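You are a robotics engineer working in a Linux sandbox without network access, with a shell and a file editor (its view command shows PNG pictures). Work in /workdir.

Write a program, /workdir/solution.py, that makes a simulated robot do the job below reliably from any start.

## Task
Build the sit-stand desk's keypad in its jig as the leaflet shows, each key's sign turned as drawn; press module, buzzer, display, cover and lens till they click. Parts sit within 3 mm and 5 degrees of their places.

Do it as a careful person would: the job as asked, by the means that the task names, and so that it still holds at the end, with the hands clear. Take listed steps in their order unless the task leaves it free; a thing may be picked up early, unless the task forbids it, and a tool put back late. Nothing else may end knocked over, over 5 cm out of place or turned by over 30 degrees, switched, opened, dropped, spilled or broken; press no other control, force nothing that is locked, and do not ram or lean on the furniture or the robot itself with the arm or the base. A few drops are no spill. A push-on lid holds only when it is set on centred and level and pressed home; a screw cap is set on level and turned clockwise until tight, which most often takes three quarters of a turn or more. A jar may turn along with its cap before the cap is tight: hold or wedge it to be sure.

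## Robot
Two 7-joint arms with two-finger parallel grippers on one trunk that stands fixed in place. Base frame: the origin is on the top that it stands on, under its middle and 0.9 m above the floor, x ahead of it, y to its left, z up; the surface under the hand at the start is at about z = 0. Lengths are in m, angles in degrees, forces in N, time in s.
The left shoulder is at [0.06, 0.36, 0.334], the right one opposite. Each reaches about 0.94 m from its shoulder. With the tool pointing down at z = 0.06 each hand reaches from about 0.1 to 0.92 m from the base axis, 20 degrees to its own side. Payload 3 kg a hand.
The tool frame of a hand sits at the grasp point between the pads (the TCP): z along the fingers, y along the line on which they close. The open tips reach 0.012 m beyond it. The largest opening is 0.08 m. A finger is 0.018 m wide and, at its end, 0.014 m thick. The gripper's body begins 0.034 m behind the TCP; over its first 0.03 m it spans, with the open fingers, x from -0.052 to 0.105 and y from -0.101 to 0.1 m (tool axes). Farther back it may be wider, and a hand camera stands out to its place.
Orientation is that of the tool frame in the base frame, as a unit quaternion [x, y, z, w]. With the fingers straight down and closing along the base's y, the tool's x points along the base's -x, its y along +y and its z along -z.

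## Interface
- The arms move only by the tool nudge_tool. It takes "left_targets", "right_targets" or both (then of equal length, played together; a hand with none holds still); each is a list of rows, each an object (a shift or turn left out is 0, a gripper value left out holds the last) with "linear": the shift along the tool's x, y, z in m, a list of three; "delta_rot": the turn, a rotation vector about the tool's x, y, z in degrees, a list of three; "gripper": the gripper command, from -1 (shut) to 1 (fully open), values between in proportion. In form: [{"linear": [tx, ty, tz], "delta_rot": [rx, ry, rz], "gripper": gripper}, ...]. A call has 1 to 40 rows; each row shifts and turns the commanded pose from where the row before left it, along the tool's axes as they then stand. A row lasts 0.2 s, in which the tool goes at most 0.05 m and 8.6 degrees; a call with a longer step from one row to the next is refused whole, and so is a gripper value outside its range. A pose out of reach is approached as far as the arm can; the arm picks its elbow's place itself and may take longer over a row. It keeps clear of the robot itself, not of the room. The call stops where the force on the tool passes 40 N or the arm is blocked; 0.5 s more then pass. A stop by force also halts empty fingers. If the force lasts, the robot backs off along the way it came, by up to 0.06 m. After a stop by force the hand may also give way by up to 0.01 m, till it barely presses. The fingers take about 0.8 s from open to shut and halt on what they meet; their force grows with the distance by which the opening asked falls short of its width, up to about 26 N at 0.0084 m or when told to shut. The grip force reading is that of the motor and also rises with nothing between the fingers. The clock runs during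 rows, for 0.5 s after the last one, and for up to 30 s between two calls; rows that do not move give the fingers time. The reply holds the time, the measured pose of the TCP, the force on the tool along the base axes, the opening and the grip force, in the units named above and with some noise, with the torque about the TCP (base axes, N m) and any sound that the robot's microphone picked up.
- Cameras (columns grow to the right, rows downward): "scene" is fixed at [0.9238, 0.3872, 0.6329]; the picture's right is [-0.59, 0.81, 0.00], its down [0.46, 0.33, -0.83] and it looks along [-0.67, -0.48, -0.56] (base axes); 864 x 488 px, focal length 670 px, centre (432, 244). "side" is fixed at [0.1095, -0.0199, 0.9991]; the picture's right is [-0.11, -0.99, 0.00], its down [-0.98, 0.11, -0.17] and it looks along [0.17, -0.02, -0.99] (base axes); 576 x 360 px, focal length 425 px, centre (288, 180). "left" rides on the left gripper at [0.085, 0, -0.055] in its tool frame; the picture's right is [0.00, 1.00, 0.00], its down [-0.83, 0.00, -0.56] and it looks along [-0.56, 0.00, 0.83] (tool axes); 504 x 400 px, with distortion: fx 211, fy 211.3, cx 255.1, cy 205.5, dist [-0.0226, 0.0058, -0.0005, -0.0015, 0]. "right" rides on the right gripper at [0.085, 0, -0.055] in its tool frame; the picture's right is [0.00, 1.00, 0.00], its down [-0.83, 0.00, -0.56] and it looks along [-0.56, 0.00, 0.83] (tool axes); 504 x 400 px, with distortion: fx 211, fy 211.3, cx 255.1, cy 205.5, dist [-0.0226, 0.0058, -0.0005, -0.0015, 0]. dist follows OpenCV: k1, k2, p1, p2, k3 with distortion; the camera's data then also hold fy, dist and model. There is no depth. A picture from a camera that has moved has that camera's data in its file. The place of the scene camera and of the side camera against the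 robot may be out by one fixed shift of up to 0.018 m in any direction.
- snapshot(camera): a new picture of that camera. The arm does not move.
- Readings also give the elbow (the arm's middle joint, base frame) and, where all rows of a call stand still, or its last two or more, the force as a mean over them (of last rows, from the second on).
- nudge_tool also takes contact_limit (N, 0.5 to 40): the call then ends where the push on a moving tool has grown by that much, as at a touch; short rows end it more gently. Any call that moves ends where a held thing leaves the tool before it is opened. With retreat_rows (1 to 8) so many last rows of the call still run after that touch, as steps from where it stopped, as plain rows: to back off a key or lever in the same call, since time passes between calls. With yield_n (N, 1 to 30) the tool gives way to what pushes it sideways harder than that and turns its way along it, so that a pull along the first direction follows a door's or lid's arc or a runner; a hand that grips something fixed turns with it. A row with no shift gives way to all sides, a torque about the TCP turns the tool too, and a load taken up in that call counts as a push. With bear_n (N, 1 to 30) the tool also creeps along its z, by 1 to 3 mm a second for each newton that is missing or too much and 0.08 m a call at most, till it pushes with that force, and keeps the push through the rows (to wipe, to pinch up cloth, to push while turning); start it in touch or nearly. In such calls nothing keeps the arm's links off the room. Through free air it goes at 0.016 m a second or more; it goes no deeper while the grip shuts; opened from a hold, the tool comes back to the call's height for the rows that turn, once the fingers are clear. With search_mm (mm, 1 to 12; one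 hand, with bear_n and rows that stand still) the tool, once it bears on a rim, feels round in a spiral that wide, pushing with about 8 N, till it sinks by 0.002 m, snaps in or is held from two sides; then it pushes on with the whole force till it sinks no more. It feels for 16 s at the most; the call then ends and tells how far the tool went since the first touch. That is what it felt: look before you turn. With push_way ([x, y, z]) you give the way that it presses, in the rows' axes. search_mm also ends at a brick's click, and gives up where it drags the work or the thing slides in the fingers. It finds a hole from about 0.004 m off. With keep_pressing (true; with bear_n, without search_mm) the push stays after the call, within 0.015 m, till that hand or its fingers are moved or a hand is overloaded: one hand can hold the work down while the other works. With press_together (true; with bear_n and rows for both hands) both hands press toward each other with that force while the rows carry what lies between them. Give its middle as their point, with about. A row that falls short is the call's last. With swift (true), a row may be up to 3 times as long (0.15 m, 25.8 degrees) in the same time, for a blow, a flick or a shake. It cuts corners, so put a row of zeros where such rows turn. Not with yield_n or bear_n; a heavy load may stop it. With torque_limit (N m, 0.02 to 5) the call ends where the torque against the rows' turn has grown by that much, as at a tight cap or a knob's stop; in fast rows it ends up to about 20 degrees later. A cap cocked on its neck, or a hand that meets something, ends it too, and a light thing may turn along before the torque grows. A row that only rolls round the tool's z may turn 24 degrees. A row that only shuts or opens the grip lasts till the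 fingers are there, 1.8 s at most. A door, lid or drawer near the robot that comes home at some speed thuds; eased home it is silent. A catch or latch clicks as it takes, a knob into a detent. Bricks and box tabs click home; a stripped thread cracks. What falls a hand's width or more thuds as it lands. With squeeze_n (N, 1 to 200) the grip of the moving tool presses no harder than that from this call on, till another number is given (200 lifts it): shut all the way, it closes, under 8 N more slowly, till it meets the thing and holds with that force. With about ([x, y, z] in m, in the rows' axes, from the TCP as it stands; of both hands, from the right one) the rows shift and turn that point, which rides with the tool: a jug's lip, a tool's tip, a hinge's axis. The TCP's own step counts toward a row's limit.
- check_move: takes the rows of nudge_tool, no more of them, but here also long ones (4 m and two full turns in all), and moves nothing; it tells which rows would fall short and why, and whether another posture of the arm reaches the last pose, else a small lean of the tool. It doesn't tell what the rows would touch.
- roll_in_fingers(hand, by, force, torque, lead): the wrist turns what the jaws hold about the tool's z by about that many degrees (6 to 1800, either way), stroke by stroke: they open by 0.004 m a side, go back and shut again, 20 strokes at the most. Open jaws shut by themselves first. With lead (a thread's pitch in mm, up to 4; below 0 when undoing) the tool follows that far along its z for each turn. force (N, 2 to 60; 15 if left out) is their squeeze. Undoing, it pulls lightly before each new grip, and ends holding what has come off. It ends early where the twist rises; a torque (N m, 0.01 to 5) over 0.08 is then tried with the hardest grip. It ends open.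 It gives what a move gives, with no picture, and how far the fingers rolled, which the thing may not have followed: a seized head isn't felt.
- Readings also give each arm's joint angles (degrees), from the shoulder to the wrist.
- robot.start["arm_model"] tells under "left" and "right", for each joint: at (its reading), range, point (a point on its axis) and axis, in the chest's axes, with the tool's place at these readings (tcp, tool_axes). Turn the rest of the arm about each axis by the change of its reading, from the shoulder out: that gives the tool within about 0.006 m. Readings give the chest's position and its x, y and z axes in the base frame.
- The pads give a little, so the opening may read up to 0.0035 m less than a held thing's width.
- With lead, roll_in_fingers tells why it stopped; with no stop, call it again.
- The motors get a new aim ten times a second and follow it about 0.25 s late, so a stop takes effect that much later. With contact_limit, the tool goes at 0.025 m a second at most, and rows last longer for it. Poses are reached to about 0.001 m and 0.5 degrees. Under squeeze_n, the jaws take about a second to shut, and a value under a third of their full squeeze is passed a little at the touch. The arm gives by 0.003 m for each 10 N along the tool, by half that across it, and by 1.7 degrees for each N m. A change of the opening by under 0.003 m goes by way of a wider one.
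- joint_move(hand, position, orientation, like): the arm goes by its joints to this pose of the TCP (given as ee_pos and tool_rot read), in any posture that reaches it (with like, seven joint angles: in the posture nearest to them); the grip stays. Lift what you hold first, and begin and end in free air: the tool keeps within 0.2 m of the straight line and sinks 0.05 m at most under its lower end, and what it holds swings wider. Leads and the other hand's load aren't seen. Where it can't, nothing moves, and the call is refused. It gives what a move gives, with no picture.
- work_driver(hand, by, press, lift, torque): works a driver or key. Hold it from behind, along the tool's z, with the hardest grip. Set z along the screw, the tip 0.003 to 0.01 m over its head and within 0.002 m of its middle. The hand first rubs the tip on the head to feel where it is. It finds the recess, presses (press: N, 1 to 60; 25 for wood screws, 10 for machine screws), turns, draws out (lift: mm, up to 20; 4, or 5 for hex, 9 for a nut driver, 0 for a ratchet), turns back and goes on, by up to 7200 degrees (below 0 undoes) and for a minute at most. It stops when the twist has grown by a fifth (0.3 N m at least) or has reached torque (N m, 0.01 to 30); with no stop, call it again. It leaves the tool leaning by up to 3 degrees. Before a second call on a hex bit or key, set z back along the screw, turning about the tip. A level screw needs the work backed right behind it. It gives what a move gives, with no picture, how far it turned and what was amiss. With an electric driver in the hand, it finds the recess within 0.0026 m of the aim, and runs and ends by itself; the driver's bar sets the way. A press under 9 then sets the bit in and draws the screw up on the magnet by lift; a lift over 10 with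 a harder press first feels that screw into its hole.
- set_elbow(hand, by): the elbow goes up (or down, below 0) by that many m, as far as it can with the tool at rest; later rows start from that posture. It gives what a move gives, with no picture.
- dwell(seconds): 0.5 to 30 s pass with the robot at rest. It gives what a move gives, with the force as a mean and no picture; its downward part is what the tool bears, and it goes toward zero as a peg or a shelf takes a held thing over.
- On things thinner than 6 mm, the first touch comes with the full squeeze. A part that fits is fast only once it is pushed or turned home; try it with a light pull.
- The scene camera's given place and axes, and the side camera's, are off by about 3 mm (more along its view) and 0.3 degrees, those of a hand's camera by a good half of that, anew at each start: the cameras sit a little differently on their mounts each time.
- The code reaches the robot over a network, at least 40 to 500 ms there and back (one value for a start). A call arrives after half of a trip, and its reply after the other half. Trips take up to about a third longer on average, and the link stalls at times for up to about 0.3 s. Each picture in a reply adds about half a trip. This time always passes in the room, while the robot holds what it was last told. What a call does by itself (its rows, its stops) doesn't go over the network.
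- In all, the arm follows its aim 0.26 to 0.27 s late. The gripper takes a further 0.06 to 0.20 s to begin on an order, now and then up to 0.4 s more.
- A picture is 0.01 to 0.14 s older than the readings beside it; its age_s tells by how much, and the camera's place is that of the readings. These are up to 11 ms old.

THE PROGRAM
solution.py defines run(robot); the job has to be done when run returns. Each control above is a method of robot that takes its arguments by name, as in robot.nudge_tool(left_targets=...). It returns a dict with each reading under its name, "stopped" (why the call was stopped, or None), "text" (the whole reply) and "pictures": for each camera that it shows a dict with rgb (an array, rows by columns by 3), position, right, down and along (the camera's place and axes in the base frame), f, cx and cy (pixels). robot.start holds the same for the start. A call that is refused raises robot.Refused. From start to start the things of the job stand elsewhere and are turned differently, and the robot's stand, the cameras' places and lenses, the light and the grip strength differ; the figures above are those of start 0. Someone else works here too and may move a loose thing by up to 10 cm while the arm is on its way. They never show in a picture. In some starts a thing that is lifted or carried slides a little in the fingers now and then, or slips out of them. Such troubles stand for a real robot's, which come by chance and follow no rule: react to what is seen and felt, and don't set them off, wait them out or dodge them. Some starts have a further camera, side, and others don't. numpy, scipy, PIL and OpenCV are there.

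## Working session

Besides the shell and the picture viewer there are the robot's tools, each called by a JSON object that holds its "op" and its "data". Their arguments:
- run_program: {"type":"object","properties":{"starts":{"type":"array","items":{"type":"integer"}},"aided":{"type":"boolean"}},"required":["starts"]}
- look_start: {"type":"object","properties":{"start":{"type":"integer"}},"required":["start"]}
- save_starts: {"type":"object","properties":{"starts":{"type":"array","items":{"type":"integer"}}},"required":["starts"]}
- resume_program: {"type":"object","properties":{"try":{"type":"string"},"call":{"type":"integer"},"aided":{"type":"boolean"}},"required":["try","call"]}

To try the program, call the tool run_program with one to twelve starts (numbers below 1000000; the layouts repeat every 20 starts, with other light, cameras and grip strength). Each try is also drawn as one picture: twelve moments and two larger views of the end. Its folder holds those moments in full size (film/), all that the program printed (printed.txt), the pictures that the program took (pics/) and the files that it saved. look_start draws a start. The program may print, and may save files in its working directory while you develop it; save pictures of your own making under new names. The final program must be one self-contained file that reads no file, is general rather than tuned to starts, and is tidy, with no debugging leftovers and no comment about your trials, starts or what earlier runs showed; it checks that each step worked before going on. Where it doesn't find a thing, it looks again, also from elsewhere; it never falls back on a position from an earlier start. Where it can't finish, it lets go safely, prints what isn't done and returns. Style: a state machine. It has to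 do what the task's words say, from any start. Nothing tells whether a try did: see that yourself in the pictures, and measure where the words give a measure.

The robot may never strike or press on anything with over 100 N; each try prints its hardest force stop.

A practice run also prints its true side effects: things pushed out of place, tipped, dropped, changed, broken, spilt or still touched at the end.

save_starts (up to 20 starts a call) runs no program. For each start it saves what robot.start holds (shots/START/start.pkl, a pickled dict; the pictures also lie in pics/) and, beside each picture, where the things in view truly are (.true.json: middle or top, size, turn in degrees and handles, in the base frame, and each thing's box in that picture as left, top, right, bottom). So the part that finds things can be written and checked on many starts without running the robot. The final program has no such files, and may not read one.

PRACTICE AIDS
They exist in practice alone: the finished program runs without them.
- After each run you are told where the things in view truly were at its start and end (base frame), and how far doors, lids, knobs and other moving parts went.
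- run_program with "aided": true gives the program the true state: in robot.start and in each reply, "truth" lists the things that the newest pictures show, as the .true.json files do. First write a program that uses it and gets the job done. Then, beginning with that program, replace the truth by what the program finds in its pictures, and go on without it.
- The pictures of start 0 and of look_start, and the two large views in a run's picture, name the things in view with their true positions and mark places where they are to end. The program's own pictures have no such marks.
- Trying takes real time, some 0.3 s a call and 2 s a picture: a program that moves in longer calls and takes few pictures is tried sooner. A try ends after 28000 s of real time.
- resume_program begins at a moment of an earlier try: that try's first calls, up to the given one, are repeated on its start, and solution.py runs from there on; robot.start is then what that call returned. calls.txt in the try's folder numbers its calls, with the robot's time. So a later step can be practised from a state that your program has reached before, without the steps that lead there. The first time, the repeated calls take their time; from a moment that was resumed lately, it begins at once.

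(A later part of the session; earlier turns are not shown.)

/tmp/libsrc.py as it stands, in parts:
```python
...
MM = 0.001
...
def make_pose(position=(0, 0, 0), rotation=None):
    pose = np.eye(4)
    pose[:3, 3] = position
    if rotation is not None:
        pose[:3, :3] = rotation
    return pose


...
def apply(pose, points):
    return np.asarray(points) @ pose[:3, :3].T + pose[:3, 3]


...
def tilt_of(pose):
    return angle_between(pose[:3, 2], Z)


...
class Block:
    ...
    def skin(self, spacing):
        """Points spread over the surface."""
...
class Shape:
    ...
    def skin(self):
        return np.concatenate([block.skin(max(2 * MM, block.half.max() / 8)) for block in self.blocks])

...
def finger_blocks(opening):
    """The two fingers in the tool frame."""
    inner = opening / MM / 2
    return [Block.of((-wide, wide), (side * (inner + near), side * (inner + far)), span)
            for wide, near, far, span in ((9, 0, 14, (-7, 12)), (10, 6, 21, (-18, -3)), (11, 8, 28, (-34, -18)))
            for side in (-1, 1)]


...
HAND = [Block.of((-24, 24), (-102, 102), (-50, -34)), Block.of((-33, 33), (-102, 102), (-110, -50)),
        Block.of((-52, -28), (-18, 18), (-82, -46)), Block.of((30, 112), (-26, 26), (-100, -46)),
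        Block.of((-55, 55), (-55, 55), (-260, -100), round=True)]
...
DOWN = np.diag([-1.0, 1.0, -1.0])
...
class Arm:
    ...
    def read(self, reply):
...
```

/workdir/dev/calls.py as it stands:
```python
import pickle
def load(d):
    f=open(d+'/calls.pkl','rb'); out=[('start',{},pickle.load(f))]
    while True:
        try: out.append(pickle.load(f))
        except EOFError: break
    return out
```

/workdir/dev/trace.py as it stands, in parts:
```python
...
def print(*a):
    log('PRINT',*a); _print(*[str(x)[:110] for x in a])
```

{"op": "run_program", "data": {"starts": [1,2,22], "aided": true}}

```text
start 1: the program ran to its end; ended at 92 s after 1346 calls; force stops 0; side effects: none; picture: runs/022_start1/film.png
truly, at the start (base frame, m): circuit board middle [0.43, 0.185, 0.019], turned -90.0 degrees; key dome middle [0.239, 0.281, 0.013], turned 90.0 degrees; key dome middle [0.389, 0.057, 0.013], turned -119.0 degrees; key dome middle [0.374, 0.006, 0.013], turned -109.0 degrees; key dome middle [0.337, 0.246, 0.013], turned 18.0 degrees; key frame middle [0.245, 0.359, 0.013], turned -174.0 degrees; arrow keycap middle [0.353, -0.052, 0.016], turned -42.0 degrees; arrow keycap middle [0.265, -0.31, 0.008], turned -172.0 degrees; sit keycap middle [0.428, 0.052, 0.016], turned -103.0 degrees; stand keycap middle [0.371, -0.112, 0.016], turned 26.0 degrees; radio module middle [0.339, 0.107, 0.013], turned 54.0 degrees; buzzer middle [0.325, 0.045, 0.013], turned 61.0 degrees; height display middle [0.29, -0.084, 0.013], turned -5.0 degrees; keypad cover middle [0.43, -0.085, 0.015], turned -90.0 degrees; display lens middle [0.34, -0.212, 0.019], turned -90.0 degrees; spray bottle trigger middle [0.73, 0.375, 0.225], turned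 to -0.0 degrees (shut 0.0, open 20.0)
truly, at the end (base frame, m): circuit board middle [0.43, 0.185, 0.019], turned -90.0 degrees; key dome middle [0.239, 0.281, 0.013], turned 90.0 degrees; key dome middle [0.389, 0.057, 0.013], turned -119.0 degrees; key dome middle [0.374, 0.006, 0.013], turned -109.0 degrees; key dome middle [0.337, 0.246, 0.013], turned 18.0 degrees; key frame middle [0.245, 0.359, 0.013], turned -174.0 degrees; arrow keycap middle [0.353, -0.052, 0.016], turned -42.0 degrees; arrow keycap middle [0.265, -0.31, 0.008], turned -172.0 degrees; sit keycap middle [0.428, 0.052, 0.016], turned -103.0 degrees; stand keycap middle [0.371, -0.112, 0.016], turned 26.0 degrees; radio module middle [0.339, 0.107, 0.013], turned 54.0 degrees; buzzer middle [0.325, 0.045, 0.013], turned 61.0 degrees; height display middle [0.29, -0.084, 0.013], turned -5.0 degrees; keypad cover middle [0.43, -0.085, 0.015], turned -90.0 degrees; display lens middle [0.34, -0.212, 0.019], turned -90.0 degrees; sponge middle [0.43, 0.51, 0.016]
truly, parts that move: spray bottle trigger turns from 0 (shut) to 20 (open) degrees: -0 at the start, -0 to -0 on the way, -0 at the end
190

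start 2: the program ran to its end; ended at 109 s after 1346 calls; force stops 0; side effects: none; picture: runs/022_start2/film.png
truly, at the start (base frame, m): circuit board middle [0.38, 0.235, 0.019], turned -90.0 degrees; key dome middle [0.333, 0.448, 0.005], turned 134.0 degrees; key dome middle [0.45, 0.312, 0.005], turned -81.0 degrees; key dome middle [0.149, 0.058, 0.013], turned -95.0 degrees; key dome middle [0.224, 0.349, 0.013], turned -51.0 degrees; key frame middle [0.312, 0.146, 0.013], turned -88.0 degrees; arrow keycap middle [0.433, 0.092, 0.014], turned -77.0 degrees; arrow keycap middle [0.203, -0.136, 0.016], turned -179.0 degrees; sit keycap middle [0.244, -0.158, 0.016], turned 94.0 degrees; stand keycap middle [0.302, -0.054, 0.016], turned -180.0 degrees; radio module middle [0.271, 0.401, 0.013], turned 32.0 degrees; buzzer middle [0.292, 0.285, 0.013], turned 61.0 degrees; height display middle [0.313, 0.337, 0.013], turned 129.0 degrees; keypad cover middle [0.376, -0.137, 0.015], turned -82.0 degrees; display lens middle [0.29, -0.162, 0.019], turned -90.0 degrees; keypad leaflet middle [0.57, 0.054, 0.133], turned -92.0 degrees
truly, at the end (base frame, m): circuit board middle [0.38, 0.235, 0.019], turned -90.0 degrees; key dome middle [0.333, 0.448, 0.005], turned 134.0 degrees; key dome middle [0.45, 0.312, 0.005], turned -81.0 degrees; key dome middle [0.149, 0.058, 0.013], turned -95.0 degrees; key dome middle [0.224, 0.349, 0.013], turned -51.0 degrees; key frame middle [0.312, 0.146, 0.013], turned -88.0 degrees; arrow keycap middle [0.433, 0.092, 0.014], turned -77.0 degrees; arrow keycap middle [0.203, -0.136, 0.016], turned -179.0 degrees; sit keycap middle [0.244, -0.158, 0.016], turned 94.0 degrees; stand keycap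 middle [0.302, -0.054, 0.016], turned -180.0 degrees; radio module middle [0.271, 0.401, 0.013], turned 32.0 degrees; buzzer middle [0.292, 0.285, 0.013], turned 61.0 degrees; height display middle [0.313, 0.337, 0.013], turned 129.0 degrees; keypad cover middle [0.376, -0.137, 0.015], turned -82.0 degrees; display lens middle [0.29, -0.162, 0.019], turned -90.0 degrees; sponge middle [0.38, 0.56, 0.016]
truly, parts that move: spray bottle trigger turns from 0 (shut) to 20 (open) degrees: -0 at the start, -0 to -0 on the way, -0 at the end
190

start 22: the program ran to its end; ended at 109 s after 1346 calls; force stops 0; side effects: none; picture: runs/022_start22/film.png
truly, at the start (base frame, m): circuit board middle [0.38, 0.235, 0.019], turned -90.0 degrees; key dome middle [0.333, 0.448, 0.005], turned 134.0 degrees; key dome middle [0.45, 0.312, 0.005], turned -81.0 degrees; key dome middle [0.149, 0.058, 0.013], turned -95.0 degrees; key dome middle [0.224, 0.349, 0.013], turned -51.0 degrees; key frame middle [0.312, 0.146, 0.013], turned -88.0 degrees; arrow keycap middle [0.433, 0.092, 0.014], turned -77.0 degrees; arrow keycap middle [0.203, -0.136, 0.016], turned -179.0 degrees; sit keycap middle [0.244, -0.158, 0.016], turned 94.0 degrees; stand keycap middle [0.302, -0.054, 0.016], turned -180.0 degrees; radio module middle [0.271, 0.401, 0.013], turned 32.0 degrees; buzzer middle [0.292, 0.285, 0.013], turned 61.0 degrees; height display middle [0.313, 0.337, 0.013], turned 129.0 degrees; keypad cover middle [0.376, -0.137, 0.015], turned -82.0 degrees; display lens middle [0.29, -0.162, 0.019], turned -90.0 degrees; sponge middle [0.38, 0.56, 0.016]
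truly, at the end (base frame, m): circuit board middle [0.38, 0.235, 0.019], turned -90.0 degrees; key dome middle [0.333, 0.448, 0.005], turned 134.0 degrees; key dome middle [0.45, 0.312, 0.005], turned -81.0 degrees; key dome middle [0.149, 0.058, 0.013], turned -95.0 degrees; key dome middle [0.224, 0.349, 0.013], turned -51.0 degrees; key frame middle [0.312, 0.146, 0.013], turned -88.0 degrees; arrow keycap middle [0.433, 0.092, 0.014], turned -77.0 degrees; arrow keycap middle [0.203, -0.136, 0.016], turned -179.0 degrees; sit keycap middle [0.244, -0.158, 0.016], turned 94.0 degrees; stand keycap middle [0.302, -0.054, 0.016], turned -180.0 degrees; radio module middle [0.271, 0.401, 0.013], turned 32.0 degrees; buzzer middle [0.292, 0.285, 0.013], turned 61.0 degrees; height display middle [0.313, 0.337, 0.013], turned 129.0 degrees; keypad cover middle [0.376, -0.137, 0.015], turned -82.0 degrees; display lens middle [0.29, -0.162, 0.019], turned -90.0 degrees; sponge middle [0.38, 0.56, 0.016]
190
```

```bash
cd /workdir && cat > /tmp/q.py <<'EOF'
exec(open('/workdir/dev/st.py').read())
D=[x for f in _g.glob('/workdir/runs/022*/map.pkl') for x in pickle.load(open(f,'rb'))]
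def parts(o):
    F=finger_blocks(o)
    return [np.concatenate([b.skin(2*MM) for b in F[:2]]),np.concatenate([b.skin(4*MM) for b in F[2:]])]+[b.skin(6*MM) for b in HAND]
PC={o:parts(o) for o in (0.022,0.06)}
names='tips knuckles body1 body2 back camera wrist'.split()
for side in ('left','right'):
    S=[d for d in D if d[0]==side and d[3]<0.2]; print(side,len(S),sum(d[0]==side for d in D))
    R=[];A=[];H=[]
    for s,o,pose,t in S:
        r=[];a=[];h=[]
        for p in PC[o]:
            P=apply(pose,p)-(.06,.36,0); q=np.hypot(P[:,0],P[:,1]); i=q.argmin(); r.append(q[i]); a.append(np.degrees(np.arctan2(P[i,1],P[i,0]))); h.append(P[i,2])
        R.append(r);A.append(a);H.append(h)
    R,A,H=map(np.array,(R,A,H))
    k=(R-[0.096,0.096,0.085,0.085,0.095,0.08,0.075]).argmin(1)
    for j,n in enumerate(names):
        m=np.flatnonzero(k==j)
        if len(m): print('  ',n,len(m),np.round(np.percentile(R[m,j],[0,10,50,90,100])*1e3))
        if j==0 and side=='left':
            for i in m[np.argsort(A[m,0])][::3]: print('       r %.1f az %.0f z %.0f lean %.0f o%.0f'%(R[i,0]*1e3,A[i,0],H[i,0]*1e3,tilt_of(S[i][2]@make_pose(rotation=DOWN)),S[i][1]*1e3),end=';')
            print()
EOF
python3 /tmp/q.py
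```

```text
left 412 420
   tips 60 [ 83.  93.  98. 103. 104.]
       r 103.4 az -78 z 33 lean 57 o22;       r 102.8 az -67 z 33 lean 56 o22;       r 103.4 az -59 z 33 lean 56 o22;       r 98.7 az -57 z 22 lean 42 o60;       r 99.4 az -49 z 28 lean 53 o60;       r 99.7 az -45 z 27 lean 58 o22;       r 103.2 az -37 z 55 lean 58 o22;       r 102.3 az -28 z 33 lean 57 o22;       r 100.8 az -22 z 20 lean 53 o22;       r 95.1 az -18 z 26 lean 57 o60;       r 101.0 az -10 z 50 lean 55 o22;       r 95.7 az -7 z 22 lean 32 o60;       r 98.2 az 3 z 23 lean 47 o60;       r 96.5 az 9 z 29 lean 54 o22;       r 96.2 az 19 z 30 lean 54 o60;       r 98.3 az 25 z 33 lean 57 o22;       r 95.9 az 27 z 24 lean 56 o60;       r 95.1 az 51 z 48 lean 53 o22;       r 94.3 az 55 z 55 lean 58 o22;       r 94.0 az 57 z 30 lean 54 o22;
   body1 65 [ 78.  85.  92.  97. 102.]
   body2 78 [76. 81. 89. 92. 97.]
   back 44 [ 93.  95. 101. 104. 127.]
   camera 165 [74. 78. 84. 89. 95.]
right 77 150
   tips 8 [ 97. 100. 103. 124. 164.]
   body1 16 [89. 90. 92. 96. 98.]
   body2 10 [86. 86. 90. 92. 93.]
   back 8 [ 99. 100. 102. 108. 118.]
   camera 35 [78. 82. 86. 90. 91.]
```

```bash
cd /workdir && wc -l src/*.py && cat src/a_geometry.py src/b_shapes.py
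```

```text
  127 src/a_geometry.py
  239 src/b_shapes.py
  217 src/c_vision.py
  190 src/d_search.py
  212 src/e_bench.py
  188 src/f_arm.py
  236 src/g_plan.py
  525 src/h_job.py
 1934 total
import itertools
from collections import Counter
from dataclasses import dataclass, field
from enum import Enum, auto
from functools import cache, cached_property

import cv2
import numpy as np
from scipy.spatial.transform import Rotation

MM = 0.001
X, Y, Z = np.eye(3)


# ---------------------------------------------------------------- geometry

def unit(v):
    return v / (np.linalg.norm(v, axis=-1, keepdims=True) + 1e-12)


def turn(axis, degrees=1.0):
    """Rotation matrix about an axis; with one argument, from a rotation vector in degrees."""
    return Rotation.from_rotvec(np.asarray(axis, float) * degrees, degrees=True).as_matrix()


def turn_of(rotation):
    return Rotation.from_matrix(rotation).as_rotvec(degrees=True)


def wrap(degrees, period=360.0):
    return (degrees + period / 2) % period - period / 2


def angle_between(a, b):
    return float(np.degrees(np.arccos(np.clip(unit(a) @ unit(b), -1, 1))))


def swing(a, b):
    """Rotation vector (degrees) of the shortest turn from direction a to direction b."""
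    return unit(np.cross(a, b)) * angle_between(a, b)


def make_pose(position=(0, 0, 0), rotation=None):
    pose = np.eye(4)
    pose[:3, 3] = position
    if rotation is not None:
        pose[:3, :3] = rotation
    return pose


def flat_pose(position, yaw):
    return make_pose(position, turn(Z, yaw))


def inverse(pose):
    return make_pose(-pose[:3, :3].T @ pose[:3, 3], pose[:3, :3].T)


def apply(pose, points):
    return np.asarray(points) @ pose[:3, :3].T + pose[:3, 3]


def shifted(pose, shift):
    return make_pose(pose[:3, 3] + shift, pose[:3, :3])


def yaw_of(pose):
    return float(np.degrees(np.arctan2(pose[1, 0] - pose[0, 1], pose[0, 0] + pose[1, 1])))


def tilt_of(pose):
    return angle_between(pose[:3, 2], Z)


def gap_between(a, b):
    """Distance and angle between two poses."""
    return (float(np.linalg.norm(a[:3, 3] - b[:3, 3])),
            float(np.linalg.norm(turn_of(a[:3, :3].T @ b[:3, :3]))))


@dataclass
class Block:
    """A solid box, or a cylinder along its z."""
    pose: np.ndarray
    half: np.ndarray
    round: bool = False

    @staticmethod
    def of(x, y, z, round=False):
        """From three (low, high) ranges in mm."""
        ranges = np.sort(np.array([x, y, z], float)) * MM
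        return Block(make_pose(ranges.mean(1)), np.ptp(ranges, axis=1) / 2, round)

    def at(self, pose, grow=0.0):
        return Block(pose @ self.pose, self.half + grow, self.round)

    def distance(self, points):
        """Distance from the surface, below zero inside."""
        local = np.abs(apply(inverse(self.pose), points))
        beyond = local - self.half
        if self.round:
            beyond = np.c_[np.hypot(local[:, 0], local[:, 1]) - self.half[0], beyond[:, 2]]
        return np.linalg.norm(np.maximum(beyond, 0), axis=1) + np.minimum(beyond.max(1), 0)

    def hides(self, points, eye):
        """Which of the points the block hides from the eye."""
        to_local = inverse(self.pose)
        start = apply(to_local, points)
        way = apply(to_local, eye) - start + 1e-12
        a, b = (-self.half - start) / way, (self.half - start) / way
        enter, leave = np.minimum(a, b).max(1), np.maximum(a, b).min(1)
        if self.round:
            length = (way[:, :2] ** 2).sum(1)
            nearest = -(start[:, :2] * way[:, :2]).sum(1) / length
            miss = ((start[:, :2] + nearest[:, None] * way[:, :2]) ** 2).sum(1)
            chord = np.sqrt(np.maximum(self.half[0] ** 2 - miss, 0) / length)
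            enter, leave = np.maximum(enter, nearest - chord), np.minimum(leave, nearest + chord)
        return np.maximum(enter, 0) < np.minimum(leave, 1)

    def skin(self, spacing):
        """Points spread over the surface."""
        ticks = [np.linspace(-1, 1, 2 * int(np.ceil(h / spacing)) + 1) for h in self.half]
        grid = np.stack(np.meshgrid(*ticks), -1).reshape(-1, 3)
        grid = grid[(np.abs(grid) > 1 - 1e-9).any(1)]
        if self.round:
            grid[:, :2] = unit(grid[:, :2]) * np.abs(grid[:, :2]).max(1, keepdims=True)
        return apply(self.pose, grid * self.half)


# ---------------------------------------------------------------- the parts and the leaflet's steps

class Shape:
    """A rigid thing as a camera sees it: points along its edges, and the solids that hide them.

    Measures are given in mm. An edge point shows when either of its two normals faces the camera.
    """

    def __init__(self, spacing):
        self.spacing = spacing
        self.edges = np.zeros((0, 4, 3))
        self.blocks = []

    def add(self, points, tangents, first, second):
        rows = np.stack(np.broadcast_arrays(np.asarray(points) * MM, tangents, first, second), 1)
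        self.edges = np.concatenate([self.edges, rows])
        return self

    def line(self, a, b, first=Z, second=Z):
        a, b = np.array(a, float), np.array(b, float)
        count = max(1, int(np.linalg.norm(b - a) / self.spacing))
        along = (np.arange(count)[:, None] + 1) / (count + 1)
        return self.add(a + (b - a) * along, unit(b - a), first, second)

    def polygon(self, corners, z):
        for a, b in zip(corners, corners[1:] + corners[:1]):
            self.line((*a, z), (*b, z))
        return self

    def rect(self, x, y, length, width, z, face=Z, wall=0):
        """A level rectangle. It shows with its face, or with its wall (1 outer, -1 inner)."""
        centre, half = np.array([x, y, z], float), np.array([length, width, 0]) / 2
        for out, along in ((X, Y), (Y, X), (-X, Y), (-Y, X)):
            middle = centre + out * half
            self.line(middle - along * half, middle + along * half, face, wall * out)
        return self

    def circle(self, x, y, radius, z, face=Z, wall=0):
        angles = np.linspace(0, 2 * np.pi, max(10, int(6.3 * radius / self.spacing)), endpoint=False)
        out = np.c_[np.cos(angles), np.sin(angles), 0 * angles]
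        return self.add([x, y, z] + radius * out, np.cross(Z, out), face, wall * out)

    def solid(self, length, width, low, high, round=False, at=(0, 0)):
        self.blocks.append(Block.of((at[0] - length / 2, at[0] + length / 2),
                                    (at[1] - width / 2, at[1] + width / 2), (low, high), round))
        return self

    def box(self, length, width, low, high, foot=True):
        self.rect(0, 0, length, width, high, Z, 1).solid(length, width, low, high)
        if foot:
            self.rect(0, 0, length, width, low, -Z, 1)
        if high - low > 3:
            for i, j in itertools.product((-1, 1), repeat=2):
                corner = (i * length / 2, j * width / 2)
                self.line((*corner, low), (*corner, high), i * X, j * Y)
        return self

    def drum(self, radius, low, high, foot=True):
        self.circle(0, 0, radius, high, Z, 1).solid(2 * radius, 2 * radius, low, high, round=True)
        return self.circle(0, 0, radius, low, -Z, 1) if foot else self

    @cached_property
    def skin(self):
        return np.concatenate([block.skin(max(2 * MM, block.half.max() / 8)) for block in self.blocks])

    @cached_property
    def centre(self):
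        return (self.skin.min(0) + self.skin.max(0)) / 2

    @cached_property
    def size(self):
        return np.ptp(self.skin, axis=0)

    def blocks_at(self, pose, grow=0.0):
        return [block.at(pose, grow) for block in self.blocks]

    def turned(self, pose, rotation):
        """The pose after a turn about the shape's centre, given in the shape's own axes."""
        return pose @ make_pose(self.centre - rotation @ self.centre, rotation)

    def resting(self, place, rotation, level):
        """The pose in which the shape rests on a level, with its centre over a place."""
        position = np.r_[place[:2], 0] - rotation @ self.centre
        position[2] = level - (self.skin @ rotation[2]).min()
        return make_pose(position, rotation)

    def seen_from(self, eye):
        """The edge points that show from an eye in the shape's own frame, and their tangents."""
        to_eye = unit(eye - self.edges[:, 0])
        facing = np.einsum('nij,nj->ni', self.edges[:, 2:], to_eye).max(1) > 0.15
        points, tangents = self.edges[facing, 0], self.edges[facing, 1]
        for block in self.blocks:
            way, radius = eye - block.pose[:3, 3], block.half[0]
            if block.round and block.half[2] > 2 * MM and np.hypot(*way[:2]) > 0.4 * np.linalg.norm(way):
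                angles = np.arctan2(way[1], way[0]) + np.array([-1, 1]) * np.arccos(radius / np.hypot(*way[:2]))
                sides = [[radius * np.cos(a), radius * np.sin(a), z * block.half[2]]
                         for a in angles for z in np.linspace(-0.7, 0.7, 5)]
                points = np.r_[points, apply(block.pose, sides)]
                tangents = np.r_[tangents, np.tile(Z, (len(sides), 1))]
        shown = np.ones(len(points), bool)
        for block in self.blocks:
            shown &= ~block.at(np.eye(4), -0.3 * MM).hides(points, eye)
        return points[shown], tangents[shown]


# Places on the keypad in mm: x runs from the display's end to the keys' end, y to the rear.
KEYS_X = (-22, 12, 46, 80)
PINS = ((-5, 18.5), (63, -18.5))
DISPLAY_AT, MODULE_AT, BUZZER_AT, FRAME_AT = (-68, 10.4), (-89, -14.4), (-57, -14.4), (29, 0)
NEITHER = np.zeros(3)


def jig_shape():
    """The wooden jig with the keypad's shell in it; its origin is level with the wood's top."""
    shape = Shape(5).solid(227.2, 75.2, -7, 0).rect(0, 0, 211.2, 59.2, 0)
    shape.rect(0, 0, 227.2, 75.2, 0, NEITHER, -1).rect(0, 0, 227.2, 75.2, 0, NEITHER, 1)
    for pin in PINS:
        shape.solid(4, 4, 0, 8, round=True, at=pin)
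    return shape


def board_shape():
    shape = Shape(2.5).solid(202, 50, 0, 1.6).rect(0, 0, 201.6, 49.8, 1.6, NEITHER, -1)
    for x in KEYS_X:
        shape.circle(x, 0, 10.56, 3.7, NEITHER, -1).circle(x, 0, 8.44, 3.7, NEITHER, 1).circle(x, 0, 6.1, 1.9)
    shape.circle(*BUZZER_AT, 8.0, 3.7, NEITHER, -1).circle(*BUZZER_AT, 6.3, 3.7, NEITHER, 1)
    for x, y in PINS:
        shape.circle(x, y, 2.6, 1.6)
    return shape


def frame_shape():
    shape = Shape(3).box(134.8, 46, 0, 10.5)
    for z, face in ((10.5, Z), (0, -Z)):
        for x in KEYS_X:
            shape.rect(x - FRAME_AT[0], 0, 26.75, 26.75, z, face)
        for x, y in PINS:
            shape.circle(x - FRAME_AT[0], y, 2.5, z, face)
    return shape


def cover_shape():
    shape = Shape(3).box(209.7, 58, 0, 13.7).rect(*DISPLAY_AT, 43.8, 22.2, 13.7)
    for x in KEYS_X:
        shape.rect(x, 0, 23.7, 23.7, 13.7)
    return shape


def key_shape(sign, head=None):
    shape = Shape(1.6).box(21.6, 21.6, 4.1, 15.6, foot=False).box(26.1, 26.1, 0, 4.1)
    shape.rect(0, 0, 18, 18, 0, -Z).polygon(sign, 15.6)
    return shape.circle(*head, 15.6) if head else shape


@dataclass(eq=False)
class Kind:
    """A kind of part. The fingers hold it by the first solid of its shape."""
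    name: str
    shape: Shape
    colour: tuple           # logarithms of red / green, blue / green and brightness, against the table
    tips: float = 0         # mm from the part's bottom up to the fingertips
    period: int = 360       # degrees after which it is the same again; 0 if it is round

    @property
    def body(self):
        return self.shape.blocks[0]

    @property
    def small(self):
        return self.shape.size[0] < 0.06


GREY = (-0.09, 0.14)
MAT_COLOUR = (-0.31, 0.38, -0.5)
JIG = Kind('jig', jig_shape(), (*GREY, -0.95))
BOARD = Kind('circuit board', board_shape(), (-0.65, -0.38, -0.75), tips=-1)
MODULE = Kind('radio module', Shape(1.2).box(17.8, 11.8, 0, 8.4).rect(0, 0, 11.9, 9, 9.5).solid(12, 9, 8, 9.5),
              (-0.5, 0.7, -0.6), tips=3.5, period=180)
BUZZER = Kind('buzzer', Shape(1.0).drum(5.7, 0, 9.4).circle(0, 0, 1.2, 9.4), (-0.03, 0.04, -1.3),
              tips=3.5, period=0)
DISPLAY = Kind('display', Shape(2).box(45.8, 23.9, 0, 10).rect(0, 0, 43.5, 21.6, 10), (-0.04, 0.02, -1.0),
               tips=3.5, period=180)
DOME = Kind('key dome', Shape(1.0).drum(7.9, 0, 7.2).drum(5.4, 7.2, 9.6, foot=False), (0.31, -0.28, -0.1),
            tips=3, period=0)
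FRAME = Kind('key frame', frame_shape(), (-0.03, 0.03, 0.15), tips=3.5, period=180)
ARROW = Kind('arrow key', key_shape([(0, 6.6), (7.2, -5.6), (-7.2, -5.6)]), (*GREY, -0.55), tips=8)
SIT = Kind('sit key', key_shape([(-3.6, 2.7), (-0.9, 2.7), (-0.9, -1.7), (4.6, -1.9), (4.8, -8.7), (2.1, -8.7),
                                 (2.1, -4.5), (-3.4, -4.3)], (-2, 6, 2.6)), (-0.6, 0.72, -0.7), tips=8)
STAND = Kind('stand key', key_shape([(-2.9, 3.9), (2.9, 3.9), (2.8, -9.3), (-2.8, -9.3)], (0, 6.9, 2.55)),
             (-0.88, -0.47, -0.8), tips=8)
COVER = Kind('cover', cover_shape(), (*GREY, -0.85), tips=5)
LENS = Kind('lens', Shape(2).box(49.4, 26.6, 2.9, 4.9).solid(43, 21, 0, 2.9), (0.74, -0.04, -1.3),
            tips=1.8, period=180)


@dataclass(eq=False)
class Step:
    """One part's place on the keypad, in mm from the middle of the board's underside."""
    kind: Kind
    at: tuple
    seat: float             # height of the part's bottom when it is home
    entry: float            # how far above that it first meets its guides
    guide: Kind             # the part that it is lined up with
    yaw: float = 0
    clicks: bool = False
    floor: float = 0        # height, over the seat, of what lies under the fingertips

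    @property
    def pose(self):
        return flat_pose(np.array([*self.at, self.seat]) * MM, self.yaw)


STEPS = [
    Step(BOARD, (0, 0), 0, 12, JIG, floor=1.3),
    Step(MODULE, MODULE_AT, 1.6, 3, BOARD, clicks=True),
    Step(BUZZER, BUZZER_AT, 1.6, 3, BOARD, clicks=True),
    Step(DISPLAY, DISPLAY_AT, 1.6, 3, BOARD, clicks=True),
    *[Step(DOME, (x, 0), 1.6, 3, BOARD) for x in KEYS_X],
    Step(FRAME, FRAME_AT, 1.6, 11, BOARD),
    Step(ARROW, (KEYS_X[0], 0), 7.1, 5, FRAME),
    Step(ARROW, (KEYS_X[1], 0), 7.1, 5, FRAME, yaw=180),
    Step(SIT, (KEYS_X[2], 0), 7.1, 5, FRAME),
    Step(STAND, (KEYS_X[3], 0), 7.1, 5, FRAME),
    Step(COVER, (0, 0), 1.6, 10, FRAME, clicks=True),
    Step(LENS, DISPLAY_AT, 12.4, 3, COVER, clicks=True, floor=2.9),
]

# Heights as the arms read them.
TABLE_TOP, MAT_TOP, JIG_TOP, BOARD_SEAT = 0.5 * MM, 9.0 * MM, 16.0 * MM, 15.2 * MM

# The board and the lens are laid out on two risers each.
RISER = 8 * MM
RISERS = {kind: [Block.of((x - 4, x + 4), (-half, half), (-8, 0)) for x in (-apart, apart)]
          for kind, apart, half in ((BOARD, 57, 30), (LENS, 13, 17))}

# A bar between two key holes: its place along the part, and its width.
BARS = {COVER: (-5 * MM, 10.3 * MM), FRAME: (0, 7.25 * MM)}
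```

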